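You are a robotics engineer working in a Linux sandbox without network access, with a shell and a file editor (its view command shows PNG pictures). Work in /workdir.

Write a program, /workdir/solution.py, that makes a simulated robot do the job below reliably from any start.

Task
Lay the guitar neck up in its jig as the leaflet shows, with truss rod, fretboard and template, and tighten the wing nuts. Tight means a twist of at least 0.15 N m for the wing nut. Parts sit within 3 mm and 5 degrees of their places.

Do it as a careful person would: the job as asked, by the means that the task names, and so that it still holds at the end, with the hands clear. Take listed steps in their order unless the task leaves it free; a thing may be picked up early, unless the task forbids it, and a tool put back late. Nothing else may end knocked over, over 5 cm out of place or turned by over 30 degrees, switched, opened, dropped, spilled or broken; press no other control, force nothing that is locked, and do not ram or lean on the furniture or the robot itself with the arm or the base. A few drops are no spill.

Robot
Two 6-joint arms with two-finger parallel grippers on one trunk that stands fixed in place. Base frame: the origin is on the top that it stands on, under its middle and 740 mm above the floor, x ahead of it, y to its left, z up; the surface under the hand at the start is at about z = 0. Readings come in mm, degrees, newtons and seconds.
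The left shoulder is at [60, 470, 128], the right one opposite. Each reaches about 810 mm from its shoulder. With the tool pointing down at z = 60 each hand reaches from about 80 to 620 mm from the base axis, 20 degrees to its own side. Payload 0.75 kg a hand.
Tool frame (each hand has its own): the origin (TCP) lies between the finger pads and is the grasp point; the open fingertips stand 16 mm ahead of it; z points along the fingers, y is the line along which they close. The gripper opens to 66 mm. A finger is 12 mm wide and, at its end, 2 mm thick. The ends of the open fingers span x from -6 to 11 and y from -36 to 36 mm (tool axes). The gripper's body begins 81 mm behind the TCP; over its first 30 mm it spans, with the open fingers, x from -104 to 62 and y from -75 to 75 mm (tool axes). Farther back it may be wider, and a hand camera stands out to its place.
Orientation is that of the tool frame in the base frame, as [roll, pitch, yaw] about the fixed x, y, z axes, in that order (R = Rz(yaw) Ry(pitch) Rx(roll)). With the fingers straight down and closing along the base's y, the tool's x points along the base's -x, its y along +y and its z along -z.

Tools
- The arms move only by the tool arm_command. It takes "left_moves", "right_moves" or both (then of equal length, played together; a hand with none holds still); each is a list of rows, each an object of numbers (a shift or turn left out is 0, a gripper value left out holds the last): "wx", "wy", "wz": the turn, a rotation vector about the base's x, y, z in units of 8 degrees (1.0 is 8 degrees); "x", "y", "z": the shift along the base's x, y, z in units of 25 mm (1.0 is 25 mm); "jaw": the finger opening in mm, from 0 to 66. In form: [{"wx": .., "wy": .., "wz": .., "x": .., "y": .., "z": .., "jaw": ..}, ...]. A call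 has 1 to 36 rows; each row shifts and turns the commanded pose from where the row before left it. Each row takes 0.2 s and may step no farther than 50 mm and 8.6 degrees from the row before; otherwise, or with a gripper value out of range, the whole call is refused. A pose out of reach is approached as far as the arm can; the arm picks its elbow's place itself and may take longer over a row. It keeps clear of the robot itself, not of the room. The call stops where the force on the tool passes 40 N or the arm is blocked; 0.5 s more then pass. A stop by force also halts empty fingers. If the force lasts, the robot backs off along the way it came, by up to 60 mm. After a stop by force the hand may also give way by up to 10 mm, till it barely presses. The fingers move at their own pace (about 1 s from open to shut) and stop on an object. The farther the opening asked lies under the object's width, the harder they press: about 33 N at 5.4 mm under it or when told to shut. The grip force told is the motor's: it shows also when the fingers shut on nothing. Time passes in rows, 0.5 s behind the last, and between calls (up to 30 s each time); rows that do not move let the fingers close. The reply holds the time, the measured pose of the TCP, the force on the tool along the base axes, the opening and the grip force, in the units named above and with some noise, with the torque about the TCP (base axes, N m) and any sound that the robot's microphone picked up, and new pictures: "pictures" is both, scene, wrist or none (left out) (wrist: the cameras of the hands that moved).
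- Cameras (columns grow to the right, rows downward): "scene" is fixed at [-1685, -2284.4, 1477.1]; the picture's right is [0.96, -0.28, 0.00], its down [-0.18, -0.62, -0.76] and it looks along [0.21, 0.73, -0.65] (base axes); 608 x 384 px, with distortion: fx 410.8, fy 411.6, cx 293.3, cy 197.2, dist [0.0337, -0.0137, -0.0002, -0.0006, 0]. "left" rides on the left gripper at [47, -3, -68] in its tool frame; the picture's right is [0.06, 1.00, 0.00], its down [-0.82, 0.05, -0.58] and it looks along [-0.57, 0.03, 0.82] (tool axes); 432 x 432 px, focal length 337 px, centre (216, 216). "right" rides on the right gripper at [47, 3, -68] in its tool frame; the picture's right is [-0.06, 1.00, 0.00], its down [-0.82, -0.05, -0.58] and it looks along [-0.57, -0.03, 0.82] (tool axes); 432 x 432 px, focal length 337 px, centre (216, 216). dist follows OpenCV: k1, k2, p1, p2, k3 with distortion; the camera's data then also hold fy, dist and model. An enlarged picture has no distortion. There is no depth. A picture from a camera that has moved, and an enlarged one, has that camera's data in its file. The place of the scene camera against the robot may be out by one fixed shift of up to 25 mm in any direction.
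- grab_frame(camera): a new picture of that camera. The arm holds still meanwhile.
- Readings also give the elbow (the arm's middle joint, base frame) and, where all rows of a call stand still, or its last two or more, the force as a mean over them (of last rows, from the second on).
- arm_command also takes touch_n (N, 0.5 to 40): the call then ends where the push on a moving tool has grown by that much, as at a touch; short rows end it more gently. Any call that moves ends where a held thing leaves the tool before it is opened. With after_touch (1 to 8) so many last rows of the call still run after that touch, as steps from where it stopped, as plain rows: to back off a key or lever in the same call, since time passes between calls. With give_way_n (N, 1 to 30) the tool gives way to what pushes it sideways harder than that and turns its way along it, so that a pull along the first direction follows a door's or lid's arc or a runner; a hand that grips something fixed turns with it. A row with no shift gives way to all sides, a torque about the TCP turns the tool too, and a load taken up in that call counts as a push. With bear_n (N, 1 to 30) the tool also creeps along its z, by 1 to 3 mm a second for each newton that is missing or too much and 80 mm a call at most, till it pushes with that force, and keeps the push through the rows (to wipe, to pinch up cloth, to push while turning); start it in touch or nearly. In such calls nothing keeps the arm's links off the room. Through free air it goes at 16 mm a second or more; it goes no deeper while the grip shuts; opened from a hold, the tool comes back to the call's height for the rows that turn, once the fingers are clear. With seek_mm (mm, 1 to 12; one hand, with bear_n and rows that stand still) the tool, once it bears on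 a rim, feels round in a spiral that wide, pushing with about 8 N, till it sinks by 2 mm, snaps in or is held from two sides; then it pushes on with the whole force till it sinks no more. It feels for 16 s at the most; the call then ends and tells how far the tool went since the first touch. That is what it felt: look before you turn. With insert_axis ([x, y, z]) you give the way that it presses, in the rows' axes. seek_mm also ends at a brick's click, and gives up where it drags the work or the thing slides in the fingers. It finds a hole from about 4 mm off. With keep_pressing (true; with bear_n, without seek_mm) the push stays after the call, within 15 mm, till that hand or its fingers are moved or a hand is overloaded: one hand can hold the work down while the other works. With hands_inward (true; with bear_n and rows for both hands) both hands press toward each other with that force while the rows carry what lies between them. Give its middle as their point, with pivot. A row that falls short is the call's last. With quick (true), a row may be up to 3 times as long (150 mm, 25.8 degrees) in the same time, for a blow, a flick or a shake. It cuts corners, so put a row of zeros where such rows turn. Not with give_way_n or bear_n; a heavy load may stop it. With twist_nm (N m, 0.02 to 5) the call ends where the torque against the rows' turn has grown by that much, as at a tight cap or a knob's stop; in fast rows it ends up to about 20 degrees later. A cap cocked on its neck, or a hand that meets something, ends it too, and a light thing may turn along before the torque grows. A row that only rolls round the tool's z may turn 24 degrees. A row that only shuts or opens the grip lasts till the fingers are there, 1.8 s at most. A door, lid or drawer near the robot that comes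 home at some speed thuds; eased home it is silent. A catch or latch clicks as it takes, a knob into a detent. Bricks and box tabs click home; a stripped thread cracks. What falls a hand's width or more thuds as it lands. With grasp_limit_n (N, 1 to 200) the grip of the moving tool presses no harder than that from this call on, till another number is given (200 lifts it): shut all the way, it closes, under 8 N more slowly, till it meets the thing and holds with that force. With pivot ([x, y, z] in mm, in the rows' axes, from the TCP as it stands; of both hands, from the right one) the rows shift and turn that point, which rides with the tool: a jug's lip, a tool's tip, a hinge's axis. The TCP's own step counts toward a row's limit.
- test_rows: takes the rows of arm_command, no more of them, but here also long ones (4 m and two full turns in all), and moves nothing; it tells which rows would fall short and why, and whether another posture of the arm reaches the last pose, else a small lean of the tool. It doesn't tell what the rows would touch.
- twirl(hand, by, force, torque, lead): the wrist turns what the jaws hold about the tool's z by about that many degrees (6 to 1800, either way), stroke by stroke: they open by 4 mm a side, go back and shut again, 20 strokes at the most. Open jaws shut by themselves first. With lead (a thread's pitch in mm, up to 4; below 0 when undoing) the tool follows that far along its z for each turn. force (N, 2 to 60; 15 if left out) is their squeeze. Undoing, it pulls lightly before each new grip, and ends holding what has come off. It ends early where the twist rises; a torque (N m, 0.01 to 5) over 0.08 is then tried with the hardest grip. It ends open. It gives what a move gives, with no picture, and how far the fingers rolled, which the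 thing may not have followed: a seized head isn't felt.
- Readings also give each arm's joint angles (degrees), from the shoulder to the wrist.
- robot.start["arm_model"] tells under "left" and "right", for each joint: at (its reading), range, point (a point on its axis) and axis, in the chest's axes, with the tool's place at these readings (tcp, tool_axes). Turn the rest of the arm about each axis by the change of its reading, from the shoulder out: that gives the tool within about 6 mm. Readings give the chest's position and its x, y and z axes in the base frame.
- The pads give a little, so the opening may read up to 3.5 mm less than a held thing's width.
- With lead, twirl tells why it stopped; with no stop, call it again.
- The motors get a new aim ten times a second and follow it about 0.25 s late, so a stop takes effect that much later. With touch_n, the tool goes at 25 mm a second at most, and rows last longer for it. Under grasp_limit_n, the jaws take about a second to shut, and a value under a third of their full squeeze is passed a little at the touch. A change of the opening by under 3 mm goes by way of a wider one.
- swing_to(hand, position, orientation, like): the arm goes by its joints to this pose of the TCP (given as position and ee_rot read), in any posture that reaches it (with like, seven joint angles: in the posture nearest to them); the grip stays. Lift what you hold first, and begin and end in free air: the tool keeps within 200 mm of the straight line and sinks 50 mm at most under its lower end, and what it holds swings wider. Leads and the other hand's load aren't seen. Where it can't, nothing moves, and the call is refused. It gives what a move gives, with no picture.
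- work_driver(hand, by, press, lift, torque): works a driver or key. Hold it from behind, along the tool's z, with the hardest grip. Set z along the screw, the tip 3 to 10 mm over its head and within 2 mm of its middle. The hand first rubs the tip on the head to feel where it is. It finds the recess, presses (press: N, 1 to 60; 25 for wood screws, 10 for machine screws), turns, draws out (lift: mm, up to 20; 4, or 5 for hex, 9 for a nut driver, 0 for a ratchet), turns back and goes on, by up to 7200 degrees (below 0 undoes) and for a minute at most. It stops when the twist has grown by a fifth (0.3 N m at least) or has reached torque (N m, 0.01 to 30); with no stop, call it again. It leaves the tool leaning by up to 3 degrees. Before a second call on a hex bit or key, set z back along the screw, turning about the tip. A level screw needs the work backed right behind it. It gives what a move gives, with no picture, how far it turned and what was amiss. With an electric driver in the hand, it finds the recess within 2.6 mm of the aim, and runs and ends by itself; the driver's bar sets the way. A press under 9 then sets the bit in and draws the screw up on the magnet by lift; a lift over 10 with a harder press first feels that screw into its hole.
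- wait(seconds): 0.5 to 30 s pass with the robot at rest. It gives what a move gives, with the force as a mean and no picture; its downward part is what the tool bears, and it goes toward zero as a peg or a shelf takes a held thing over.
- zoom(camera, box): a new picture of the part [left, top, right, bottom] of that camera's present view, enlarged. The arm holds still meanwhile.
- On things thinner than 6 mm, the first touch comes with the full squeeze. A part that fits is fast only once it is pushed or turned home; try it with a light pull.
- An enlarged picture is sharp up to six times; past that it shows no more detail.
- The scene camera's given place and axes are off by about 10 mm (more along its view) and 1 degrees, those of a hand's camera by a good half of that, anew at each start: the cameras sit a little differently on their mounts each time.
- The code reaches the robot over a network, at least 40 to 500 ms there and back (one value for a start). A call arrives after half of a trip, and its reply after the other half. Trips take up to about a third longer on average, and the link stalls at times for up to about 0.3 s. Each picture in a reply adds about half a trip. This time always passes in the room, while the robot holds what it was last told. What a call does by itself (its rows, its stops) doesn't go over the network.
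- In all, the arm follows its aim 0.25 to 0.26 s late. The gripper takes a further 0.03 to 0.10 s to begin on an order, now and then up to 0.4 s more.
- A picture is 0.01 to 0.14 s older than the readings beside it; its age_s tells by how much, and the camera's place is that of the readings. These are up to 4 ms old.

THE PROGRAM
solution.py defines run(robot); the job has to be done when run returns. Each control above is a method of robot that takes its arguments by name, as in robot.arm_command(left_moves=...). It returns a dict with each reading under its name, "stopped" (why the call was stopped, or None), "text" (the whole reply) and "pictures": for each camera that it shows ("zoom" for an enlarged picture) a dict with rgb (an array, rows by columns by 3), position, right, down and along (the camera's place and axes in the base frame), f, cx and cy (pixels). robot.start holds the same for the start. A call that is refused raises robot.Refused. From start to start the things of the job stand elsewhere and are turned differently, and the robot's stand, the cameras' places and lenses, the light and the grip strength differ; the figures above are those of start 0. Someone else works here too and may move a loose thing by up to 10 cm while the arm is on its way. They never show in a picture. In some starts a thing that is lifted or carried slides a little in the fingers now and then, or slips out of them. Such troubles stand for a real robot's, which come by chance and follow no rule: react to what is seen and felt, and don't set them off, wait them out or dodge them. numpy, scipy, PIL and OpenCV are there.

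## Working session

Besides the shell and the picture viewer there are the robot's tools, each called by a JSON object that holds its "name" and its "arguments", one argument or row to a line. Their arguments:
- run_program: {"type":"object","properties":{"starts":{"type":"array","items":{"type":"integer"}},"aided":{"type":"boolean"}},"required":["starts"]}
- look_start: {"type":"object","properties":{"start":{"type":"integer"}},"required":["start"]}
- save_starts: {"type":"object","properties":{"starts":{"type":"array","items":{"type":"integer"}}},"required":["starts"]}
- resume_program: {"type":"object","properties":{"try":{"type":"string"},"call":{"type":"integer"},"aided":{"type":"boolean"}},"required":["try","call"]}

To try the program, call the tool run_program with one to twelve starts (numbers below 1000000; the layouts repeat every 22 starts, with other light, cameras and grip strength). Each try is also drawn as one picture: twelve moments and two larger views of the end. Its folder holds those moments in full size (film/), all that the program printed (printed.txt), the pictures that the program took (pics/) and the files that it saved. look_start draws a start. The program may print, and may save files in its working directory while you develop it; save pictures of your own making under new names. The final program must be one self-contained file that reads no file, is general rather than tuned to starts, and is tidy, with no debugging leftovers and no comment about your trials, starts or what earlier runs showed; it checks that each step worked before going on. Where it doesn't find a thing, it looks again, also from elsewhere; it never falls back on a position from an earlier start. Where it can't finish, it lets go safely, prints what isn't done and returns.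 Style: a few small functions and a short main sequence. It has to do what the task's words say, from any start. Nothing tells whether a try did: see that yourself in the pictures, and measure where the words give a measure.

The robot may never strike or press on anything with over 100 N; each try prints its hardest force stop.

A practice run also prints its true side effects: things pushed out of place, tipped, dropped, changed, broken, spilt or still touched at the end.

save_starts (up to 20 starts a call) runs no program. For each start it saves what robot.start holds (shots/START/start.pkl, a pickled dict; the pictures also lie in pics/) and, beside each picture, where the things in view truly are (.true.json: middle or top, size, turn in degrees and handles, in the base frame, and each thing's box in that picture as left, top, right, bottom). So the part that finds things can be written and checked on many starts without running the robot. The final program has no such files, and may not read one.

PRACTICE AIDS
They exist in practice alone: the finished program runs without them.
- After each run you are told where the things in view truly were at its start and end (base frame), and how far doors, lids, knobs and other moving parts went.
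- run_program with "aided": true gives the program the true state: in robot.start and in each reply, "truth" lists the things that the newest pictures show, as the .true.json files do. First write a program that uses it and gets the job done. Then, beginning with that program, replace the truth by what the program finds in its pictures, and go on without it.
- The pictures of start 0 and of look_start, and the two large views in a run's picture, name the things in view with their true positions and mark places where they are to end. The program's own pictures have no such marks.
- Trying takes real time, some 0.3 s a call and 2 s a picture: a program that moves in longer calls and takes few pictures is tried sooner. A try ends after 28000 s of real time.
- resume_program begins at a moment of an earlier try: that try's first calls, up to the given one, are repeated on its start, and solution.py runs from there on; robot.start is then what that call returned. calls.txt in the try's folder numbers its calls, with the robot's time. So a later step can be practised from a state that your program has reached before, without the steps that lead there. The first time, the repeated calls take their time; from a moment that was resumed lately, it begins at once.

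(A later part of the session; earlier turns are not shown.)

```bash
cd /workdir && cat src/h_place.py src/i_nuts.py src/j_main.py
```

```text
# ---------------------------------------------------------------- putting a part in its place

# depth: from the first touch down to the place; fall: how far above it the fingers have to let go;
# near: by how much it may stop short of that; blind: whether the held part hides what it has to fit on
Seat = namedtuple('Seat', 'base pose depth spins fall near blind', defaults=([0], 0, 2, False))
# The neck's direction, and where its middle has to be then to pass the mast and the left arm's base.
TURNING = np.array([(-90, 240, 20), (-55, 220, 30), (-30, 190, 110), (0, 185, 190), (25, 195, 260), (37, 245, 305),
                    (45, 270, 295), (55, 290, 220), (90, 285, 140)])


def turning_path(arm, start, end):
    """Aims that carry the neck round, end for end."""
    aims, last, side = [arm.joints_for(start)], arm.joints_for(end), SIDE[arm.hand]
    way = np.sign(yaw_of(arm.chain.forward((aims[0] + last) / 2)[0] @ inv(start)))
    for direction in np.linspace(-90, 90, 25) * way:
        T = flat(0, 0, 0, direction - 90 * way) @ end
        x, y = (np.interp(direction * side, TURNING[:, 0], column) for column in TURNING.T[1:])
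        T[:2, 3] = x, y * side
        aims.append(arm.joints_for(T, aims[-1]))
    return aims + [last]


def holding(world, part, T):
    """The tool's pose that puts the held part at T."""
    return T @ inv(world.value[part])


def recheck(arm, part, shift, turn, zoom=0):
    """Looks how a part sits in the fingers."""
    return arm.inspect(part, spread([shift, shift / 4, shift], [turn / 3, turn, turn / 3]), zoom)


def bring(world, arm, part, T):
    """Carries the held part to a pose. A long part goes slowly and is kept level."""
    if RADIUS[kind_of(part)] < 100:
        return arm.travel(holding(world, part, T))
    recheck(arm, part, 1.5, 2)
    now = world[part]
    start, over = (arm.overhead(holding(world, part, X)) for X in (flat(*now[:3, 3], yaw_of(now)), T))
    path = arm.straight(arm.tool, start, arm.aim)
    path += turning_path(arm, start, over) if abs(yaw_of(inv(now) @ T)) > 90 else [arm.joints_for(over)]
    if not arm.glide(path, step=25, turn=5):
        return False
    recheck(arm, part, 1.5, 2)
    return arm.shift(holding(world, part, T), step=25, turn=5)


def watch_end(world, arms, arm, part):
    """Brings the free hand's camera to the near end of a long part. Gives that arm and the point it sees."""
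    helper, radius = next(other for other in arms if other is not arm), RADIUS[kind_of(part)]
    ends = apply(world[part], [(radius - 20, 0, 0), (20 - radius, 0, 0)])
    point = ends[norm(ends - helper.shoulder, axis=1).argmin()]
    view = helper.viewpoint(point, 300, avoid=arm.tool[:3, 3]) if radius > 100 else None
    if view is not None and helper.travel(view):
        world.see(helper.look(), [other for other in world.parts() if other != part and other not in NUTS])
        return helper, point
    return None, None


def insert(world, arm, part, seat, feel):
    """Lowers the held part into its seat bit by bit; with feel, it feels round where it stops short.
    Tells whether it is in."""
    def height():
        return (world[part] - world[seat.base] @ seat.pose)[2, 3] - seat.fall

    aimed = height()
    while height() > 1.5:
        goal = max(min(height(), seat.depth - seat.fall + 1) - 6, -3)
        if not arm.lower(aimed - goal, step=3):
            return False
        aimed, reached = goal, height()
        if reached > goal + 4.5:
            if reached < seat.near or not feel:
                return reached < seat.near
            arm.seek()
            aimed = height()
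            if aimed > reached - 1.5 or aimed < 3:
                return aimed < max(seat.near, 3)
    return True


def line_up(world, arms, arm, part, seat):
    """Brings the held part just over its seat."""
    def over(gap):
        return holding(world, part, raised(world[seat.base] @ seat.pose, seat.depth + gap))

    radius = RADIUS[kind_of(part)]
    if seat.base == 'neck':
        world.loosen('neck', spread([.5, .5, .1], [.03, .02, .1]))
    recheck(arm, part, 1.5, 2)
    helper, point = watch_end(world, arms, arm, part)
    arm.settle(over(5), 2, radius)
    recheck(arm, part, .3, .2)
    if helper:
        helper.inspect(part, spread([2.5, .2, .5], [.1, .3, .1]), 80, point)
    elif radius < 50:
        recheck(arm, part, .2, .2, zoom=32 + radius)
    return arm.settle(over(3), .45, radius, tries=5)


def is_seated(world, arm, part, seat):
    """Looks from the side whether a part lies in its seat."""
    kind, seen = kind_of(part), False
    corners, radius = SHAPES[kind].edges[:, :3], RADIUS[kind]
    world.put(part, seat.pose, spread([1, .6, 3], [1, .8, .2]), seat.base)
    for slant, distance in ((40, 170), (22, 200), (52, 230)):
        view = arm.viewpoint(world[part][:3, 3], distance + radius / 2, slant)
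        if view is not None and arm.travel(view):
            seen |= arm.inspect(part, spread([.5, .3, 1], [.2, .2, .1]), zoom=60 * (radius == 0))
        if seen and abs(apply(world.value[part], corners) - apply(seat.pose, corners)).max() < 5:
            world.assume(part, seat.base, seat.pose, spread([1, 1, .2], [.2, .05, 1]))
            return True
    return False


def middle_spots(world, part):
    """Places for a part on the bench between the arms, as far as can be from the other things. A part that has
    fallen over may be let go nearly upright, or else be laid down again the way it lies."""
    others, radius = world.edges(part)[:, :2], RADIUS[kind_of(part)]

    def room(spot):
        return norm(np.maximum(abs(others - spot) - [0, radius * (radius > 100)], 0), axis=1).min()

    x, y = max(product(range(170, 250, 15), range(-80, 81, 20)),
               key=lambda spot: min(room(spot), 95) - norm(np.subtract(spot, (225, 0))) / 6)
    ways = [np.eye(4)]
    if has_fallen(world, part):
        ways += [pose([0, 0, 0], rot('x', lean)) for lean in (10, 20, 30, 40) if part in NUTS]
        ways += [rest_of(part, world[part])]
    return [flat(x, y, 0, yaw) @ way for way in ways for yaw in ((90, 270) if radius > 100 else range(0, 360, 30))]


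def put_down(world, arm, part, place):
    """Lays the held part on the bench or on its rest, and looks where it lies."""
    expect(bring(world, arm, part, raised(place, 40)), 'cannot be set down')
    recheck(arm, part, 1.5, 2, zoom=40 * (part in PINS))
    arm.settle(holding(world, part, raised(place, 8)), 3)
    arm.lower(world[part][2, 3] - place[2, 3] + 3)
    let_go(world, arm)
    rest = rest_of(part, place)
    level = world[part] @ inv(rest)
    level = flat(*level[:2, 3], (place @ inv(rest))[2, 3], yaw_of(level))
    world.put(part, level @ rest, spread([1, 1, .1], [.03, .03, 1]))


def free_hand(world, arm):
    """Lays down what a hand still holds, a long part where it was taken from, and draws the hand clear."""
    if part := arm.load:
        with suppress(Slipped):
            arm.set_jaw(0)
        arm.hold = arm.hold._replace(width=max(arm.opening, 3))
        places = [home for home in world.homes[part] if RADIUS[kind_of(part)] > 100 and tilt_of(home) < 3]
        places += middle_spots(world, part)
        with suppress(Mishap):
            if arm.holds and arm.lift(45):
                put_down(world, arm, part, max(places, key=lambda place: arm.reaches(holding(world, part, place))))
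    if arm.load or arm.opening < 60 or not arm.is_up:
        let_go(world, arm)


def persist(step, world, arms, part, seat):
    """Runs a step with a part till it works. After each mishap it frees the hands and finds the part again."""
    for tries_left in reversed(range(7)):
        try:
            return step(world, arms, part, seat)
        except Mishap as mishap:
            if not tries_left:
                raise Trouble(f'{part} {mishap}') from None
            for arm in arms:
                free_hand(world, arm)
            find_again(world, arms, container(world, part))


def preview(world, arms, seat):
    """Looks at a seat with an empty hand, since the neck may have shifted between its stops."""
    if arm := go_look(arms, (world[seat.base] @ seat.pose)[:3, 3], 230):
        world.loosen('board', spread([.5, .3, 0], 0))
        arm.inspect(seat.base, spread([1, .7, .1], [.03, .02, .15]))


def pick_for(world, arms, part, seat):
    """Picks a part up for its seat, by way of the bench's middle if it has fallen over or no arm reaches both.
    Gives the plan, and the seat as the part is turned."""
    for _ in range(4):
        if seat.blind:
            preview(world, arms, seat)
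        seats = [seat._replace(pose=seat.pose @ flat(0, 0, 0, spin)) for spin in seat.spins]
        targets = [world[seat.base] @ turned.pose for turned in seats]
        if not has_fallen(world, part) and (way := fetch(world, arms, part, targets, part in NUTS)):
            return way, next(turned for turned, target in zip(seats, targets) if target is way.target)
        way = fetch(world, arms, part, middle_spots(world, part))
        expect(way, 'is out of reach')
        put_down(world, way.arm, part, way.target)
        expect(is_there(world, way.arm, part, 2, 3), 'does not stay where it is put')
    raise Mishap('is out of reach')


def lower_into(world, arms, way, part, seat):
    """Carries the held part to its seat and tries a few times to get it in. If it slips out just over the seat,
    it may have fallen in."""
    arm = way.arm
    try:
        expect(bring(world, arm, part, raised(world[seat.base] @ seat.pose, seat.depth + 25)), 'cannot be carried')
        for attempt in range(4):
            expect(RADIUS[kind_of(part)] < 100 or tilt_of(way.grip @ world.value[part]) < 7, 'tips in the fingers')
            if line_up(world, arms, arm, part, seat) and insert(world, arm, part, seat, feel=attempt % 2):
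                return
            arm.lift(25)
        raise Mishap('does not go in')
    except Slipped:
        if (abs(world[part] - world[seat.base] @ seat.pose)[:3, 3] > [8, 8, seat.depth + 40]).any():
            raise


def fit_in(world, arms, part, seat):
    """Puts a part in its seat and sees that it lies there."""
    way, seat = pick_for(world, arms, part, seat)
    lower_into(world, arms, way, part, seat)
    let_go(world, way.arm)
    expect(is_seated(world, way.arm, part, seat), 'does not lie right')
# ---------------------------------------------------------------- screwing the nuts down

CLAMP_HEIGHT = JIG_TOP + NECK_THICK + BOARD_THICK
NUT_DOWN, THREAD_TOP, PITCH = CLAMP_HEIGHT + BAR_THICK, STUD_TOP - 6.5, 1
STROKE_END = 155            # the wrist's roll at which each stroke ends
SNUG, TIGHT = .2, .3        # N m


def rolled(arm, aim, roll):
    return np.r_[aim[:5], roll * arm.clockwise]


def nut_grip(world, nut):
    """The tool's pose on the hub of a nut that sits on its stud, with the fingertips well clear of the bar."""
    height = world.value[nut][2, 3]
    return raised(world[nut], max(2.5, NUT_DOWN + 5 - height)) @ DOWN @ flat(0, 0, -FINGER_TIP)


def turn_nut(world, arm, nut, torque, step=24):
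    """Shuts the fingers and turns the nut clockwise, pressing it on while it is high. Tells whether the twist rose."""
    start, press = arm.roll, 3 * (world.value[nut][2, 3] > THREAD_TOP - 1.5)
    end = rolled(arm, arm.sunk(press), STROKE_END)
    aims = np.linspace(arm.aim, end, 2 + int((STROKE_END - start) / step))
    if press:
        aims[1:, :5] = end[:5]
    arm.send(aims[:36], jaw=0, quick=True, twist_nm=torque)
    angle = arm.roll - start
    world.value[nut] = world.value[nut] @ flat(0, 0, -angle / 360 * PITCH, -angle)
    return 'torque' in (arm.stopped or '')


def wind_back(world, arm, nut):
    """Opens the fingers, turns the wrist back clear of the wings and comes down round the hub again."""
    if arm.adrift:
        arm.set_jaw(54)
        arm.lift(20)
    q = arm.joints_for(nut_grip(world, nut), arm.aim)
    q = rolled(arm, q, (q[5] * arm.clockwise + 160) % 180 - 160)
    arm.send([arm.aim, rolled(arm, q - RUN_UP, arm.roll), q - RUN_UP], jaw=54, quick=True)
    tool = nut_grip(world, nut)
    arm.settle(min((tool, tool @ flat(0, 0, 0, 180)), key=lambda T: abs(yaw_of(inv(arm.tool) @ T))), 1.5, tries=3)


def sits_on_stud(world, arm, nut):
    """Looks how high a nut sits on its stud and how it is turned."""
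    if arm.opening < 50:
        arm.set_jaw(54)
    return arm.inspect(nut, spread([.1, .1, 2], [.05, .05, 1]), zoom=50)


def screw_down(world, arm, nut, gap):
    """Turns a nut stroke by stroke till it should be gap over the bar. Tells whether the twist rose before that."""
    while world.value[nut][2, 3] > NUT_DOWN + gap:
        wind_back(world, arm, nut)
        if turn_nut(world, arm, nut, SNUG):
            return True
        if not arm.holds:
            break
    return False


def start_nut(world, arms, nut, seat):
    """Puts a nut on its stud and runs it down till it nearly touches the bar. Gives the arm that did it."""
    way, seat = pick_for(world, arms, nut, seat)
    lower_into(world, arms, way, nut, seat)
    arm, yaw = way.arm, yaw_of(inv(world['jig'] @ seat.pose) @ world[nut])
    world.put(nut, seat.pose @ flat(0, 0, 0, yaw), spread([.2, .2, .5], [.3, .3, 2]), 'jig')
    if arm.holds:
        turn_nut(world, arm, nut, SNUG)
    else:
        expect(sits_on_stud(world, arm, nut), 'slips from the fingers')
    for _ in range(5):
        screw_down(world, arm, nut, 1)
        expect(sits_on_stud(world, arm, nut), 'falls off its stud')
        if world.value[nut][2, 3] < NUT_DOWN + 1.3:
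            let_go(world, arm)
            return arm
    raise Trouble(f'{nut} does not run down its stud')


def tighten(world, arms, arm, nut):
    """Tightens a nut; it counts as tight when it lies on the bar and a slow turn from a fresh grip meets the twist."""
    clear_the_way(arms, arm)
    arm.hold = HOLDS['nut'][0]
    arm.travel(min((raised(nut_grip(world, nut), 30) @ flat(0, 0, 0, spin) for spin in (0, 180)), key=arm.strain))
    for _ in range(5):
        if sits_on_stud(world, arm, nut) and screw_down(world, arm, nut, -3) and sits_on_stud(world, arm, nut):
            wind_back(world, arm, nut)
            if turn_nut(world, arm, nut, TIGHT, step=2) and arm.holds and sits_on_stud(world, arm, nut):
                if world.value[nut][2, 3] < NUT_DOWN + 3:
                    return let_go(world, arm)
    raise Trouble(f'{nut} does not get tight')
# ---------------------------------------------------------------- the job

ANY_WAY = range(0, 360, 30)
NECK_SEAT = Seat('jig', flat(NECK_X, 0, JIG_TOP), 10)
ROD_SEAT = Seat('neck', flat(-93.5, 0, NECK_THICK - 9.8), 9.8, fall=5.8, near=3.2)
PIN_SEATS = [Seat('neck', flat(x, y, NECK_THICK - 10.5), 10.5, ANY_WAY) for x, y in PIN_HOLES]
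BOARD_SEAT = Seat('neck', flat(BOARD_X, 0, NECK_THICK), 16)
TEMPLATE_SEAT = Seat('neck', flat(TEMPLATE_X, 0, HEAD_THICK), 10, blind=True)
BAR_SEATS = [Seat('jig', flat(x, 0, CLAMP_HEIGHT), STUD_TOP - CLAMP_HEIGHT, [0, 180]) for x, _ in STUDS[::2]]
NUT_SEATS = [Seat('jig', flat(x, y, THREAD_TOP), STUD_TOP - THREAD_TOP, ANY_WAY, near=4) for x, y in STUDS]


def in_turn(world, arms, parts, seats):
    """Pairs each seat with the nearest of the like parts that are left, if can be one that a single arm can bring."""
    parts = list(parts)
    for seat in seats:
        place = world[seat.base] @ seat.pose
        targets = [place @ flat(0, 0, 0, spin) for spin in seat.spins]
        parts.sort(key=lambda part: (plan(world, arms, part, targets, part in NUTS) is None,
                                     norm(world[part][:2, 3] - place[:2, 3])))
        yield parts.pop(0), seat


def fit_each(world, arms, pairs):
    for part, seat in pairs:
        persist(fit_in, world, arms, part, seat)


def fit_nuts(world, arms):
    """Runs all four nuts down before it tightens any, the highest first, so that the bars stay level."""
    started = {nut: persist(start_nut, world, arms, nut, seat) for nut, seat in in_turn(world, arms, NUTS, NUT_SEATS)}
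    for nut in sorted(started, key=lambda nut: -world.value[nut][2, 3]):
        tighten(world, arms, started[nut], nut)


STEPS = {
    'finding the parts': find_all,
    'neck': lambda world, arms: fit_each(world, arms, [('neck', NECK_SEAT)]),
    'truss rod': lambda world, arms: fit_each(world, arms, [('rod', ROD_SEAT)]),
    'pins': lambda world, arms: fit_each(world, arms, zip(PINS, PIN_SEATS)),
    'fretboard': lambda world, arms: fit_each(world, arms, [('board', BOARD_SEAT)]),
    'template': lambda world, arms: fit_each(world, arms, [('template', TEMPLATE_SEAT)]),
    'clamp bars': lambda world, arms: fit_each(world, arms, in_turn(world, arms, BARS, BAR_SEATS)),
    'wing nuts': fit_nuts}


def run(robot):
    chains = {hand: Chain(robot.start, hand) for hand in SIDE}
    world = World(chains, {hand: chains[hand].home for hand in SIDE})
    arms, left_to_do = [Arm(robot, world, hand) for hand in SIDE], list(STEPS)
    try:
        for name, step in STEPS.items():
            step(world, arms)
            left_to_do.remove(name)
    except (Trouble, robot.Refused) as trouble:
        print(f'Stopped: {trouble}. Not done: {", ".join(left_to_do)}.')
    for arm in arms:
        free_hand(world, arm)
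        arm.park()
```

```bash
cd /workdir && cat dev/dbg.py dev/x4.py rep.sh sh.sh lk.py ed.py dev/sv.py dev/c2.py dev/reg.py dev/cmp.py; ls dev runs | head -150
```

```text
# ================================================================ development only
import pickle, time, traceback, os, sys
np.set_printoptions(precision=2, suppress=True, linewidth=200)
cv2.setNumThreads(1)
LOG = dict(n=0, t=0, pics=0)
def say(*a): print(f"[{LOG['n']} {LOG['t']:.0f}s]", *a, flush=True)
def deg(d): return np.r_[d[:3], np.degrees(d[3:])]
def short(T): return f'({T[0,3]:.1f},{T[1,3]:.1f},{T[2,3]:.1f} yaw {yaw_of(T):.2f} tilt {tilt_of(T):.2f})'
class Spy:
    def __init__(s, robot): s.robot, s.start, s.Refused = robot, robot.start, robot.Refused; s.last = robot.start
    def __getattr__(s, name):
        def call(**k):
            try: r = getattr(s.robot, name)(**k)
            except s.robot.Refused as e: LOG['n'] += 1; say('REFUSED', name, str(e)[:200]); raise
            LOG['n'] += 1; LOG['t'] = r.get('time', LOG['t'])
            if 'left_position' in r: s.last = r
            if r.get('truth'): LOG['truth'] = r['truth']
            extra = [l for l in r.get('text', '').split('\n') if l and not l.startswith(('time', 'left_', 'right_', 'left joints', 'right joints', 'chest', 'truth', 'stops so far'))] if name not in ('grab_frame', 'zoom') else []
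            if r.get('stopped') or extra: say('NOTE', name, r.get('stopped'), ' / '.join(extra)[:300])
            return r
        return call
def overlay(w, pic, z=1., text=''):
    im = cv2.resize(pic.rgb, None, fx=z, fy=z, interpolation=cv2.INTER_CUBIC)
    for n in w.parts() + [pic.hand]:
        sh = pic.fingers if n in SIDE else SHAPES[kind_of(n)]
        px, nm, sl, col, dk = visible_edges(pic, sh, w.relative(n, (pic.hand, 'camera'))[0], [] if n in SIDE else w.solids(pic, n))
        if not len(px): continue
        m, o, _ = find_edges(pic, px, nm, col, dk, 3); ok = ((m > .15) & (abs(o) < 1.5)).any(1)
        for u, g in zip(px, ok): cv2.circle(im, tuple(np.int32(u * z * 8 - 4)), 6, (0, 255, 0) if g else (255, 0, 255), -1, cv2.LINE_AA, 3)
    im = np.ascontiguousarray(im[::-1, ::-1]); cv2.putText(im, text, (3, 12), 0, .42, (255, 255, 0), 1); return im
def wrap(owner, name, after):
    old = owner[name] if isinstance(owner, dict) else getattr(owner, name)
    def new(*a, **k):
        r = old(*a, **k); after(r, *a, **k); return r
    if isinstance(owner, dict): owner[name] = new
    else: setattr(owner, name, new)
def _develop(p, arm, data): p.rgb = data['rgb']; p.raw = (data, arm.opening, arm.bench); p.fresh = True
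wrap(Arm, 'develop', _develop)
NAMES = dict(neck='routed neck', rod='truss rod', board='drilled', template='peghead', bar='clamp bar', block='pin block', pin='locating', nut='wing nut')
def true_of(arm, part):
    c = arm.world[part][:3, 3]; ts = [t for t in LOG.get('truth') or [] if t['name'].startswith(NAMES[kind_of(part)])]
    if not ts: return ''
    t = min(ts, key=lambda t: norm(np.array(t['centre']) - c)); return f"TRUE {part} {t['centre']} yaw {t['yaw']} tilt {t['tilt']} z {t['foot_top_z']} est {short(arm.world[part])}"
def _see(w, picture, parts=None):
    if not getattr(picture, 'fresh', False): return _old_see(w, picture, parts)
    snap = w.snapshot(); r = _old_see(w, picture, parts); tag = f"{LOG['n']:04d}"
    os.makedirs('looks', exist_ok=True)
    if parts is None: pickle.dump((snap, picture.raw, picture.hand, picture.joints), open(f"looks/{tag}.pkl", 'wb'))
    cv2.imwrite(f"looks/{tag}.jpg", overlay(w, picture, 1.25, f"{LOG['n']} {picture.hand}")[..., ::-1])
    held = [f'{n} in hand moved {deg(twist_to(w.value[n], snap[0][n]))}' for n in w.parts() if w.parent[n] in SIDE]
    say('look' if parts is None else 'relook', picture.hand, ' '.join(f'{n}:{v:.2f}' for n, v in r.items() if v is not None), *held)
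    return r
_old_see = World.see; World.see = _see
def _unfresh(old):
    def new(world, pictures, *a):
        for p in pictures: p.fresh = False
        if len(pictures) == 1: os.makedirs('looks', exist_ok=True); pickle.dump((world.snapshot(), pictures[0].raw, pictures[0].hand, pictures[0].joints), open(f"looks/{LOG['n']:04d}.pkl", 'wb')); cv2.imwrite(f"looks/{LOG['n']:04d}.jpg", pictures[0].rgb[::-1, ::-1, ::-1])
        return old(world, pictures, *a)
    return new
locate = _unfresh(locate)
wrap(Arm, 'inspect', lambda r, arm, part, *a, **k: LOG.get('truth') and say('   ', true_of(arm, part)))
def _settle(r, arm, T, *a, **k): say('settle', arm.hand, deg(twist_to(T, arm.tool)), 'lag', arm.lag)
wrap(Arm, 'settle', _settle)
def state(arm):
    l = arm.robot.last; h = arm.hand
    return f"tool {arm.tool[:3,3]} give {deg(twist_to(arm.chain.forward(arm.world.joints[h] - arm.lag)[0], arm.chain.forward(arm.aim)[0]))} F {l[h+'_wrist_force']} M {l[h+'_moment']} w {arm.opening}"
wrap(Arm, 'lower', lambda r, arm, d, **k: say(f'lower {d:.1f}', state(arm)))
wrap(Arm, 'set_jaw', lambda r, arm, o: say(f'jaw {o}', state(arm)))
G = globals()
wrap(Arm, 'seek', lambda r, arm, *a: say('SOUGHT', state(arm)))
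wrap(G, 'close_in', lambda r, w, way, part: say('close in', r, deg(twist_to(inv(way.arm.tool) @ w[part], inv(way.leaning)))))
wrap(G, 'search', lambda r, *a: say('search', ' '.join(f'{s:.2f}:{T[0,3]:.0f},{T[1,3]:.0f},{yaw_of(T):.0f}' for s, T in r[:6])))
wrap(G, 'survey', lambda r, *a: pickle.dump([(p.raw, p.hand, p.joints) for p in r] + [a[0][0].robot.start], open(f"survey_{LOG['n']}.pkl", 'wb')))
wrap(G, 'locate', lambda r, w, p, parts, *a: say('locate', *[f'{n} {short(w[n])}' for n in parts if n not in r], 'MISSING' * bool(r), *r))
wrap(G, 'plan', lambda r, w, arms, part, *a, **k: say('plan', part, short(w[part]), r and (r.arm.hand, r.hold.width, short(r.leaning @ DOWN), short(r.target))))
wrap(G, 'take', lambda r, w, arms, way, part: say('TAKEN', part))
wrap(G, 'insert', lambda r, w, arm, part, seat, feel: say('INSERT', part, r, deg(twist_to(w.relative(part, seat.base)[0], seat.pose))))
wrap(Arm, 'lift', lambda r, arm, d, **k: say(f'lift {d:.1f}', state(arm)))
_assume = World.assume
def assume(w, name, to, T, dev):
    if to not in SIDE: say('found at', name, deg(twist_to(w.relative(name, to)[0], T)))
    _assume(w, name, to, T, dev)
World.assume = assume
wrap(G, 'is_seated', lambda r, w, arm, part, seat: say('SEATED', part, r, deg(twist_to(w.value[part], seat.pose))))
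wrap(G, 'fit_in', lambda r, w, arms, part, seat: checkpoint(w, arms, part))
wrap(G, 'put_down', lambda r, w, arm, part, place: say('SET DOWN', part, short(w[part]), 'wanted', short(place)))
wrap(STEPS, 'finding the parts', lambda r, w, arms: checkpoint(w, arms, 'survey'))
wrap(G, 'find_again', lambda r, w, arms, part: say('FOUND AGAIN', part, short(w[part]), true_of(arms[0], part)))
wrap(G, 'guesses', lambda r, w, p, part, *a: say('guesses', part, *[short(T) for T in r[:5]]))
wrap(G, 'visit', lambda r, w, arms, part, poses: say('VISIT', part, r))
wrap(G, 'fit_best', lambda r, w, p, part, poses: say('FIT BEST', part, r))
def _mishap(s, *a): Exception.__init__(s, *a); say('MISHAP', type(s).__name__, *a, 'in', ' < '.join(f.name for f in traceback.extract_stack()[-2::-1] if f.name not in ('new', 'expect', '<lambda>'))[:110])
Mishap.__init__ = _mishap
def _quiet(old):
    def new(world, pictures, part):
        for p in pictures: p.fresh = False
        return old(world, pictures, part)
    return new
World.see_again = _quiet(World.see_again)
def rstate(arm): return state(arm) + f' roll {arm.roll:.1f}'
wrap(G, 'sweep', lambda r, *a: say('sweep', f'{r[0]:.2f}', r[1], r[2] is not None and short(r[2])))
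wrap(G, 'turn_nut', lambda r, w, arm, nut, torque, **k: say('TURN', nut, torque, r, f'z {w.value[nut][2,3] - NUT_DOWN:.1f}', rstate(arm)))
wrap(G, 'sits_on_stud', lambda r, w, arm, nut: say('ON STUD', nut, r, f'z {w.value[nut][2,3] - NUT_DOWN:.1f}', true_of(arm, BARS[int(np.argmin([norm(w[b][:3,3] - w[nut][:3,3]) for b in BARS]))]) if LOG.get('truth') else ''))
wrap(G, 'start_nut', lambda r, w, arms, nut, seat: checkpoint(w, arms, 'started ' + nut))
wrap(G, 'tighten', lambda r, w, arms, arm, nut: checkpoint(w, arms, 'TIGHT ' + nut))
wrap(G, 'preview', lambda r, w, arms, seat: say('neck at', deg(twist_to(w.value['neck'], NECK_SEAT.pose))))
def _see_nut(r, w, picture, nut, doubt, *a):
    c = apply(w.relative(nut, (picture.hand, 'camera'))[0], (0, 0, 10)); u = picture.project(c); z = 400 / (60 * picture.f / c[2])
    im = cv2.warpAffine(picture.rgb, np.array([[z, 0, 200 - z * (u[0] - .5) - .5], [0, z, 200 - z * (u[1] - .5) - .5]]), (400, 400), flags=cv2.INTER_CUBIC)
    for v in visible_edges(picture, SHAPES['nut'], w.relative(nut, (picture.hand, 'camera'))[0], w.solids(picture, nut))[0]: cv2.circle(im, tuple(np.int32(((v - u) * z + 199.5) * 8)), 8, (0, 255, 0) if r else (255, 0, 255), -1, cv2.LINE_AA, 3)
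    im = np.ascontiguousarray(im[::-1, ::-1]); cv2.putText(im, f"{LOG['n']} {nut}", (3, 12), 0, .42, (255, 255, 0), 1)
    os.makedirs('nuts', exist_ok=True); cv2.imwrite(f"nuts/{LOG['n']:04d}.jpg", im[..., ::-1]); say('   nut', r, w.parent[nut], short(w.value[nut] if w.parent[nut] not in SIDE else DOWN @ w.value[nut]))
wrap(World, 'see_nut', _see_nut)
def checkpoint(world, arms, tag):
    pickle.dump((world.snapshot(), arms[0].robot.start, [{k: v for k, v in a.__dict__.items() if k not in ('robot', 'world', 'chain', 'hold')} for a in arms], dict(LOG), arms[0].world.homes), open(f"cp_{LOG['n']}.pkl", 'wb'))
    say('CHECKPOINT', tag, f'cpu {time.process_time():.0f}')
def begin(robot, resume=None):
    robot = Spy(robot)
    if resume: snap, robot.start, states, log, homes = pickle.load(open(resume, 'rb')); LOG.update(log)
    pickle.dump([robot.start], open('start.pkl', 'wb'))
    chains = {hand: Chain(robot.start, hand) for hand in SIDE}
    world = World(chains, {hand: chains[hand].home for hand in SIDE}); arms = [Arm(robot, world, hand) for hand in SIDE]
    if resume:
        world.restore(snap); world.homes = {k: v if isinstance(v, list) else [v] for k, v in homes.items()}
        for a, s in zip(arms, states): a.__dict__.update(s)
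    return world, arms
def run(robot):
    world, arms = begin(robot)
    try:
        for name, step in STEPS.items(): step(world, arms)
        say('ALL DONE')
    except Exception: traceback.print_exc()
    for arm in arms: free_hand(world, arm); arm.park()
    print('.' * 3000)
#!/bin/bash
# rep.sh NNN : short report of a batch
for d in /workdir/runs/$1_start*; do echo "== $(basename $d)"; grep -hE "MISHAP|FOUND|SET DOWN|VISIT .* False|FIT BEST .* False|REFUSED|INSERT .* False|SEATED .* False|Error|Trouble|ALL DONE|ON STUD .* False" $d/printed.txt | sed 's/ < fit_in.*//; s/ < start_nut.*//; s/ < persist.*//; s/ est (.*//; s/ wanted.*//' | cut -c1-150; done
sh () 
{ 
    awk -v a=$2 -v b=$3 '{n=substr($1,2)+0} /^\[/ && n>=a && n<=b' runs/$1/printed.txt | cut -c1-${4:-190}
}
import sys,cv2,glob,numpy as np
# lk.py run first last [columns] [size]
run=sys.argv[1];fs=sorted(glob.glob(f'/workdir/runs/{run}/*.jpg' if '/' in run else f'/workdir/runs/{run}/looks/*.jpg'))
if ',' in sys.argv[2]: want=set(map(int,sys.argv[2].strip(',').split(',')));fs=[f for f in fs if int(f[-8:-4]) in want];a=sys.argv[3:]
else: fs=[f for f in fs if int(sys.argv[2])<=int(f[-8:-4])<=int(sys.argv[3])];a=sys.argv[4:]
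c=int(a[0]) if a else 4;z=int(a[1]) if len(a)>1 else 480
ims=[cv2.resize(cv2.imread(f),(z,z),interpolation=cv2.INTER_AREA) for f in fs]
while len(ims)%c: ims.append(ims[0]*0)
cv2.imwrite('/workdir/pics/a.png',np.vstack([np.hstack(ims[i:i+c]) for i in range(0,len(ims),c)]))
def sub(path,old,new,count=1):
    p='/workdir/'+path;s=open(p).read();assert old in s,(path,old[:60]);open(p,'w').write(s.replace(old,new) if count==0 else s.replace(old,new,count))
def block(path,start,end,new):
    p='/workdir/'+path;s=open(p).read();i=s.index(start);j=len(s) if end is None else s.index(end,i+1);open(p,'w').write(s[:i]+new+s[j:])
exec(open('/workdir/dev/lib.py').read())
def load(path):
    d=pickle.load(open(path,'rb'));st=d[-1];ch={h:Chain(st,h) for h in SIDE}
    w=World(ch,{h:ch[h].home.copy() for h in SIDE});P=[]
    for (data,op,bench),h,q in d[:-1]:
        p=Picture(data,h,q,op,bench);p.rgb=data['rgb'];P.append(p)
    return w,P
def look(run,n):
    snap,(data,op,bench),h,q=pickle.load(open(f'/workdir/runs/{run}/looks/{n:04d}.pkl','rb'))
    st=pickle.load(open(sorted(glob.glob(f'/workdir/runs/{run}/survey_*.pkl')+glob.glob(f'/workdir/runs/{run}/start.pkl'))[0],'rb'))[-1];ch={g:Chain(st,g) for g in SIDE}
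    w=World(ch,{g:ch[g].home.copy() for g in SIDE});w.restore(snap);p=Picture(data,h,q,op,bench);p.rgb=data['rgb'];w.follow(h,q)
    return w,p
def crop(w,p,part,mm=22,out=400,at=(0,0,13)):
    c=apply(w.relative(part,(p.hand,'camera'))[0],at);u=p.project(c);r=mm*p.f/c[2];z=out/2/r
    M=np.array([[z,0,out/2-z*(u[0]-.5)-.5],[0,z,out/2-z*(u[1]-.5)-.5]]);im=cv2.warpAffine(p.rgb,M,(out,out),flags=cv2.INTER_CUBIC)
    for n in w.parts():
        px,nm,sl,col,dk=visible_edges(p,SHAPES[kind_of(n)],w.relative(n,(p.hand,'camera'))[0],w.solids(p,n))
        if not len(px): continue
        m,o,_=find_edges(p,px,nm,col,dk,3);ok=((m>.15)&(abs(o)<1.5)).any(1)
        for v,g in zip(px,ok): cv2.circle(im,tuple(np.int32(((v-u)*z+out/2-.5)*8)),10,(0,255,0) if g else (255,0,255),-1,cv2.LINE_AA,3)
    return np.ascontiguousarray(im[::-1,::-1])
exec(open('/workdir/dev/sv.py').read())
ims=[]
w,p=look(sys.argv[1],int(sys.argv[2]));part=sys.argv[3]
if len(sys.argv)>4: w.loosen(part,SLIDE)
T,sl=w.relative(part,(p.hand,'camera'));pr=sl@w.cov@sl.T;print(np.sqrt(pr.diagonal())*[1,1,1,57,57,57])
old=visible_edges;seq=[]
def ve(pic,sh,T,so): seq.append(T);return old(pic,sh,T,so)
visible_edges=ve
r=fit(p,SHAPES[kind_of(part)],T,pr+np.diag(spread(.12,.04)**2),w.solids(p,part));print(r[2]);visible_edges=old
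for X in seq: print(twist_to(X,T)*[1,1,1,57,57,57])
for X in seq[:2]+seq[-1:]:
    w.value[part]=inv(w[w.parent[part]])@w[p.hand,'camera']@X;ims.append(overlay(w,p,1.1,parts=[part]))
p.likeness(np.zeros((1,2)),0);m=p.maps[0][1:-1,1:-1,int(SHAPES[kind_of(part)].spots[0,3])][::-1,::-1]
ims.append(cv2.resize(np.uint8(np.dstack([(m+.3)*255]*3)),ims[0].shape[:2]))
save('a.png',tile(ims,4))
for u in [(150,40),(170,60),(200,75),(200,100),(200,120),(200,170),(200,210),(100,200),(350,200)]: print(u,p.colours[u[1],u[0]])
# reg.py out.pkl glob... : shares and poses for stored looks
exec(open('/workdir/dev/sv.py').read())
import os
from multiprocessing import Pool
cv2.setNumThreads(1)
def one(f):
    run,n=f.split('/')[-3],int(f[-8:-4]);w,p=look(run,n);r=w.see(p)
    return (run,n),{k:(v,w.relative(k,(p.hand,'camera'))[0],w.parent[k]) for k,v in r.items() if v is not None}
fs=sorted(f for g in sys.argv[2:] for f in glob.glob(f'/workdir/runs/{g}/looks/*.pkl'))
with Pool(2) as P: R=dict(P.map(one,fs,8))
pickle.dump(R,open(sys.argv[1],'wb'))
exec(open('/workdir/dev/lib.py').read())
from collections import defaultdict
A,B=(pickle.load(open(f,'rb')) for f in sys.argv[1:3]);S=defaultdict(list)
for key in A:
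    for k in A[key]:
        if k in B.get(key,{}):
            a,b=A[key][k],B[key][k];c=SHAPES[kind_of(k)].edges[:,:3];d=abs(apply(a[1],c)-apply(b[1],c)).max()
            S[kind_of(k),a[2] in SIDE].append((a[0],b[0],d))
            if (a[2] in SIDE and d>1) or (b[0]<a[0]-.2 and a[0]>.35 and b[0]<.4): print(key,k,a[2],f'{a[0]:.2f} {b[0]:.2f} d {d:.1f}')
for k,v in sorted(S.items()): v=np.array(v);print(k,len(v),'mean',v[:,:2].mean(0),'fail',(v[:,:2]<.35).sum(0),'d50/95',np.percentile(v[:,2],[50,95]))
dev:
a1.py
a2.py
a3.py
a4.py
a5.py
a6.py
a7.py
a8.py
a9.py
align.py
b1.py
b2.py
b3.py
b4.py
ba.pkl
ba.py
base.py
c1.py
c2.py
c3.py
cams.pkl
cl0.pkl
cl22.pkl
cl44.pkl
cl66.pkl
cmp.py
data.py
dbg.py
e1.py
e2.py
e3.py
e4.py
e5.py
e6.py
e7.py
fake.py
lib.py
mast.pkl
obs.pkl
p1.py
p2.py
p3.py
plot.py
probe.pkl
probe2.pkl
reg.py
shapes0.py
starts.py
sv.py
sv0.pkl
sv1.pkl
sv10.pkl
sv2.pkl
sv3.pkl
sv4.pkl
sv5.pkl
sv6.pkl
sv7.pkl
sv8.pkl
sv9.pkl
t1.py
t10.py
t2.py
t3.py
t4.py
t5.py
t6.py
t7.py
t8.py
t9.py
tpl.npy
u1.py
u2.py
u3.py
u4.py
u5.py
u6.py
v1.py
v2.py
v3.py
v4.py
v5.py
vis.py
w1.py
w2.py
w3.py
w4.py
w5.py
x1.py
x2.py
x3.py
x4.py
x5.py
x6.py
x7.py
x8.py
y1.py
y2.py
y3.py
y4.py
z1.py
z2.py
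z3.py
z4.py
z5.py
z6.py
z7.py
z8.py

runs:
002_start1
004_start0
005_start0
005_start1
005_start10
005_start2
005_start3
005_start4
005_start5
005_start6
005_start7
005_start8
005_start9
006_start0
006_start22
006_start44
006_start66
007_start2
008_start2
008_start5
009_start2
009_start5
010_start2
011_start2
011_start5
012_start0
012_start2
012_start4
012_start8
013_start0
013_start1
013_start12
013_start2
014_start2
015_start3
015_start5
015_start7
015_start9
016_start3
```

```bash
cd /workdir && cat dev/lib.py; cat runs/023_start4/printed.txt | cut -c1-220 | head -60; ls runs/023_start4
```

```text
import glob,pickle,time,json,sys
for _f in sorted(glob.glob('/workdir/src/[a-y]_*.py')): exec(compile(open(_f).read(),_f,'exec'))
np.set_printoptions(precision=2,suppress=True,linewidth=200)
def save(name,im): cv2.imwrite('/workdir/pics/'+name,np.ascontiguousarray(im[...,::-1]))
def tile(ims,c):
    ims=list(ims)
    while len(ims)%c: ims.append(np.zeros_like(ims[0]))
    return np.vstack([np.hstack(ims[i:i+c]) for i in range(0,len(ims),c)])
def cam_pose(p): return pose(p['position'],Rotation.from_matrix(np.array([p['right'],p['down'],p['along']]).T).as_matrix())
def old(run):
    log=pickle.load(open(f'/workdir/runs/{run}/log.pkl','rb'));ch={h:Chain(log[0][2],h) for h in SIDE};raw=[]
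    for i,(n,k,r) in enumerate(log):
        if 'left_position' in r: last=r
        for c,p in (r.get('pictures') or {}).items():
            h=k.get('camera') if c=='zoom' else c
            if h!='scene': raw.append((p,h,last,c=='zoom',i))
    bench={h:bench_colour([p['rgb'] for p,g,_,z,_ in raw if g==h and not z]) for h in SIDE};P=[]
    for p,h,r,z,i in raw:
        q=ch[h].inverse(cam_pose(p)@inv(given_mount(h)),np.array(r[h+'_joint angles'])[JOINTS])[0]
        pic=Picture(p,h,q,r[h+'_width'],bench[h]);pic.rgb=p['rgb'];pic.zoom=z;pic.i=i;P.append(pic)
    return World(ch,{h:ch[h].home.copy() for h in SIDE}),P
def overlay(w,pic,z=1.,text='',parts=None):
    im=cv2.resize(pic.rgb,None,fx=z,fy=z,interpolation=cv2.INTER_CUBIC)
    for n in (parts or w.parts())+[pic.hand]:
        sh=pic.fingers if n in SIDE else SHAPES[kind_of(n)]
        px,nm,sl,col,dk=visible_edges(pic,sh,w.relative(n,(pic.hand,'camera'))[0],[] if n in SIDE else w.solids(pic,n))
        if not len(px): continue
        m,o,_=find_edges(pic,px,nm,col,dk,3);ok=((m>.15)&(abs(o)<1.5)).any(1)
        for u,g in zip(px,ok): cv2.circle(im,tuple(np.int32(u*z*8-4)),6,(0,255,0) if g else (255,0,255),-1,cv2.LINE_AA,3)
    im=np.ascontiguousarray(im[::-1,::-1]);cv2.putText(im,text,(3,12),0,.42,(255,255,0),1);return im
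def truth(s):
    out={}
    for f in glob.glob(f'/workdir/shots/{s}/pics/*.true.json'):
        d=json.load(open(f))
        for t in (d if isinstance(d,list) else d['things']): out[(t['name'],tuple(t['centre']))]=t
    return out
[22 28s] search 0.44:330,-44,-89 0.33:326,149,91 0.30:326,-22,-90 0.28:330,-250,88 0.26:351,-58,-99 0.25:326,359,-90
[22 28s] locate jig (319.3,-33.7,-0.0 yaw -89.77 tilt 0.00) 
[22 28s] search 0.85:190,-26,-90 0.66:190,-5,-90 0.64:190,-50,-90 0.61:190,16,-90 0.60:190,-75,-90 0.56:190,37,-90
[22 28s] locate neck (189.6,-26.1,-0.0 yaw -89.94 tilt 0.00) 
[22 28s] search 0.83:484,138,-89 0.50:480,191,-89 0.49:484,79,-89 0.46:484,110,-89 0.45:484,26,-89 0.41:484,166,-89
[22 28s] locate board (482.0,138.3,12.0 yaw -89.11 tilt 0.00) 
[22 28s] search 0.93:418,138,-90 0.76:421,114,-90 0.73:421,68,91 0.68:421,90,-90 0.67:418,160,91 0.63:421,44,-90
[22 28s] locate rod (418.5,137.8,12.0 yaw -89.13 tilt 0.00) 
[22 28s] search 0.77:463,-269,-83 0.38:189,213,-87 0.36:311,635,-13 0.33:192,-80,91 0.33:189,178,-87 0.32:189,128,-87
[22 28s] locate MISSING template
[22 28s] search 0.99:275,-469,91 0.86:587,615,-174 0.68:281,268,178 0.66:362,-339,-174 0.65:303,280,-117 0.61:275,-339,173
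[22 28s] locate block (275.7,-467.3,-0.0 yaw 88.52 tilt 0.00) 
[22 28s] search 0.96:574,-352,169 0.94:463,-138,-91 0.65:579,-331,-13 0.64:439,-138,-91 0.63:571,-376,-9 0.63:486,-140,87
[22 28s] locate bar 0 (575.5,-350.8,0.0 yaw 169.27 tilt 0.00) bar 1 (461.3,-137.7,-0.0 yaw -91.99 tilt 0.00) 
[22 28s] search 0.95:72,195,91 0.94:302,384,-116 0.92:72,126,-109 0.91:342,432,139 0.79:101,366,21 0.79:214,-356,7
[22 28s] locate nut 0 (72.5,195.0,0.0 yaw 90.54 tilt 0.00) nut 1 (302.0,384.0,0.0 yaw -116.25 tilt 0.00) nut 2 (72.5,126.0,0.0 yaw -109.29 tilt 0.00) nut 3 (342.5,432.0,0.0 yaw 139.29 tilt 0.00) 
[44 80s] search 0.65:459,-269,-87 0.43:192,213,-87 0.35:192,184,-87 0.34:192,121,-87 0.34:192,68,-87 0.34:311,635,-13
[44 80s] locate MISSING template
Traceback (most recent call last):
  File "solution.py", line 1929, in run
    for name, step in STEPS.items(): step(world, arms)
                                     ~~~~^^^^^^^^^^^^^
  File "solution.py", line 1831, in new
    r = old(*a, **k); after(r, *a, **k); return r
  File "solution.py", line 1164, in find_all
    raise Trouble(f'not found: {", ".join(sum(wanted, []))}')
<run_path>.Trouble: not found: template
............................................................................................................................................................................................................................
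calls.txt
film
film.png
pics
printed.txt
solution.py
start.pkl
survey_22.pkl
survey_44.pkl
```

```bash
cd /workdir && ./rep.sh 023
```

```text
== 023_start12
[114 206s] SET DOWN pin 0 (199.0,-0.7,0.0 yaw 0.13 tilt 0.00)
[142 250s] INSERT pin 0 False [ 1.02  1.57  5.72  0.19 -0.24  0.22]
[185 326s] INSERT pin 1 False [-1.06 -0.5   9.11  0.1   0.16 -0.18]
[281 491s] SET DOWN bar 0 (200.3,1.0,0.0 yaw -0.03 tilt 0.00)
[341 586s] INSERT bar 1 False [-1.81 -0.56 26.86 -0.03  0.4   0.07]
[513 936s] SET DOWN nut 3 (199.9,-0.5,0.0 yaw 0.08 tilt 0.00)
[767 1455s] ALL DONE
== 023_start13
[108 190s] SET DOWN pin 0 (197.7,1.0,0.0 yaw -0.10 tilt 0.00)
[169 287s] INSERT pin 1 False [-1.97  1.1   9.29  0.46  0.94 -0.02]
[190 329s] SEATED pin 1 False [0. 0. 0. 0. 0. 0.]
[190 329s] MISHAP Mishap does not lie right in fit_in
[190 329s] VISIT pin 1 False
[208 357s] VISIT pin 1 False
[254 438s] VISIT pin 1 False
[297 510s] VISIT pin 1 False
    raise Trouble(f'{part} is lost')
<run_path>.Trouble: pin 1 is lost
== 023_start14
[49 98s] INSERT neck False [-0.22  0.02  4.65  0.33 -0.3  -0.12]
[124 212s] SET DOWN pin 0 (199.3,0.1,0.0 yaw 0.18 tilt 0.00)
[239 382s] INSERT template False [-1.54  0.37 10.   -0.09 -0.12 -0.17]
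[275 454s] SET DOWN bar 1 (200.7,1.9,0.0 yaw -0.41 tilt 0.00)
[330 541s] INSERT bar 0 False [-0.89 -0.1  27.91  0.47  0.1  -0.04]
[343 577s] INSERT bar 0 False [-0.25  0.6  28.14  0.83  0.5  -0.18]
[356 598s] INSERT bar 0 False [-0.26  0.33 28.34  0.7   0.42 -0.05]
[369 634s] INSERT bar 0 False [ 3.11 -0.32 26.91  0.82  0.7  -1.12]
[370 636s] MISHAP Mishap does not go in in lower_into
[380 651s] SET DOWN bar 0 (200.0,0.9,0.0 yaw 30.00 tilt 0.00)
[389 665s] FOUND AGAIN bar 0 (195.9,10.2,-1.7 yaw 30.35 tilt 0.49) TRUE bar 0 [199.0, 8.0, 8.0] yaw 31.0 tilt 0 z [0.0, 16.0]
[394 676s] MISHAP Mishap is not where it was in take < fetch < pick_for
[405 692s] FOUND AGAIN bar 0 (196.1,11.3,0.5 yaw 30.36 tilt 0.33) TRUE bar 0 [199.0, 8.0, 8.0] yaw 31.0 tilt 0 z [0.0, 16.0]
[753 1401s] ALL DONE
== 023_start15
[50 92s] INSERT neck False [-0.86  0.15  4.9   0.27  0.49 -0.14]
[125 221s] SET DOWN pin 0 (213.6,-0.5,0.0 yaw 0.02 tilt 0.00)
[180 304s] INSERT pin 1 False [-1.22  0.78  7.33  0.05  0.31  0.12]
[208 353s] MISHAP Slipped slips from the fingers in arrive < send < glide < shift < lift < take < fetch < pick_for
[209 354s] MISHAP Slipped slips from the fingers in arrive < send < set_jaw < free_hand
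[218 366s] FOUND AGAIN board (531.2,190.9,11.6 yaw -87.97 tilt 0.18) TRUE board [529.0, 190.0, 15.0] yaw -88.0 tilt 0 z [12.0, 18.0]
[246 416s] INSERT board False [ 0.63  0.45  2.44  0.14 -0.19  0.1 ]
[317 549s] SET DOWN bar 1 (216.2,2.8,0.0 yaw -0.33 tilt 0.00)
[375 636s] INSERT bar 0 False [-2.22  1.05 27.56  0.4   0.53  0.15]
[738 1376s] ALL DONE
== 023_start17
[74 134s] INSERT neck False [-1.2  -0.38  4.17  0.17  0.14  0.18]
[105 178s] MISHAP Slipped slips from the fingers in arrive < send < glide < bring < lower_into
[106 179s] MISHAP Slipped slips from the fingers in arrive < send < set_jaw < free_hand
[116 191s] FOUND AGAIN rod (467.1,128.8,14.7 yaw -86.59 tilt 1.74) TRUE rod [466.0, 130.0, 15.0] yaw -87.0 tilt 90 z [11.0, 19.0]
[122 208s] MISHAP Mishap is not where it was in take < fetch < pick_for
[132 222s] FOUND AGAIN rod (470.1,129.9,6.0 yaw -87.98 tilt 1.21) TRUE rod [466.0, 130.0, 15.0] yaw -87.0 tilt 90 z [11.0, 19.0]
[138 240s] MISHAP Mishap is not where it was in take < fetch < pick_for
[148 252s] FOUND AGAIN rod (463.8,131.4,21.8 yaw -86.40 tilt 2.77) TRUE rod [466.0, 130.0, 15.0] yaw -87.0 tilt 90 z [11.0, 19.0]
[154 270s] MISHAP Mishap is not where it was in take < fetch < pick_for
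[164 284s] FOUND AGAIN rod (467.4,130.0,12.6 yaw -86.97 tilt 1.30) TRUE rod [466.0, 130.0, 15.0] yaw -87.0 tilt 90 z [11.0, 19.0]
[170 302s] MISHAP Mishap is not where it was in take < fetch < pick_for
[180 316s] FOUND AGAIN rod (470.7,130.1,4.4 yaw -87.95 tilt 1.10) TRUE rod [466.0, 130.0, 15.0] yaw -87.0 tilt 90 z [11.0, 19.0]
[186 334s] MISHAP Mishap is not where it was in take < fetch < pick_for
[196 348s] FOUND AGAIN rod (466.1,130.0,15.9 yaw -86.68 tilt 2.09) TRUE rod [466.0, 130.0, 15.0] yaw -87.0 tilt 90 z [11.0, 19.0]
[202 367s] MISHAP Mishap is not where it was in take < fetch < pick_for
    raise Trouble(f'{part} {mishap}') from None
<run_path>.Trouble: rod is not where it was
== 023_start20
[108 174s] SET DOWN pin 0 (169.0,-0.8,0.0 yaw 0.00 tilt 0.00)
[146 227s] SEATED pin 0 False [0. 0. 0. 0. 0. 0.]
[146 227s] MISHAP Mishap does not lie right in fit_in
[146 227s] VISIT pin 0 False
[156 240s] FOUND AGAIN pin 0 (325.5,226.9,42.6 yaw 0.19 tilt 90.00) TRUE pin 0 [402.0, 261.0, 3.0] yaw 179.0 tilt 90 z [-1.0, 7.0]
[169 258s] MISHAP Slipped slips from the fingers in arrive < send < set_jaw < take < fetch < pick_for
[169 258s] MISHAP Mishap cannot be gripped in take < fetch < pick_for
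[172 263s] VISIT pin 0 False
[182 273s] FOUND AGAIN pin 0 (325.4,200.8,42.6 yaw -179.91 tilt 90.00) TRUE pin 0 [402.0, 261.0, 3.0] yaw 179.0 tilt 90 z [-1.0, 7.0]
[192 287s] MISHAP Slipped slips from the fingers in arrive < send < set_jaw < take < fetch < pick_for
[192 287s] MISHAP Mishap cannot be gripped in take < fetch < pick_for
[195 292s] VISIT pin 0 False
[203 302s] FOUND AGAIN pin 0 (325.6,200.4,42.5 yaw 179.86 tilt 90.00) TRUE pin 0 [402.0, 261.0, 3.0] yaw 179.0 tilt 90 z [-1.0, 7.0]
[216 322s] MISHAP Slipped slips from the fingers in arrive < send < glide < shift < lift < take < fetch < pick_for
[217 323s] MISHAP Slipped slips from the fingers in arrive < send < set_jaw < free_hand
[220 328s] VISIT pin 0 False
[230 339s] FOUND AGAIN pin 0 (325.1,200.3,42.4 yaw -179.81 tilt 90.00) TRUE pin 0 [402.0, 261.0, 3.0] yaw 179.0 tilt 90 z [-1.0, 7.0]
[242 358s] MISHAP Slipped slips from the fingers in arrive < send < set_jaw < take < fetch < pick_for
[242 358s] MISHAP Mishap cannot be gripped in take < fetch < pick_for
[247 364s] FOUND AGAIN pin 0 (325.2,200.2,42.6 yaw 179.81 tilt 90.00) TRUE pin 0 [402.0, 261.0, 3.0] yaw 179.0 tilt 90 z [-1.0, 7.0]
[249 369s] MISHAP Mishap is not where it was in fetch < pick_for
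[251 372s] FOUND AGAIN pin 0 (325.5,199.8,42.7 yaw -179.83 tilt 90.00) TRUE pin 0 [402.0, 261.0, 3.0] yaw 179.0 tilt 90 z [-1.0, 7.0]
[253 377s] MISHAP Mishap is not where it was in fetch < pick_for
    raise Trouble(f'{part} {mishap}') from None
<run_path>.Trouble: pin 0 is not where it was
== 023_start4
    raise Trouble(f'not found: {", ".join(sum(wanted, []))}')
<run_path>.Trouble: not found: template
== 023_start9
[51 108s] INSERT neck False [-1.27 -0.35  4.08  0.07  0.14 -0.12]
[128 254s] SET DOWN pin 0 (198.2,-0.5,0.0 yaw 29.83 tilt 0.00)
[267 500s] SET DOWN bar 1 (215.4,0.9,0.0 yaw -0.09 tilt 0.00)
[480 941s] SET DOWN nut 1 (199.3,0.8,0.0 yaw -0.12 tilt 0.00)
[708 1425s] ALL DONE
```

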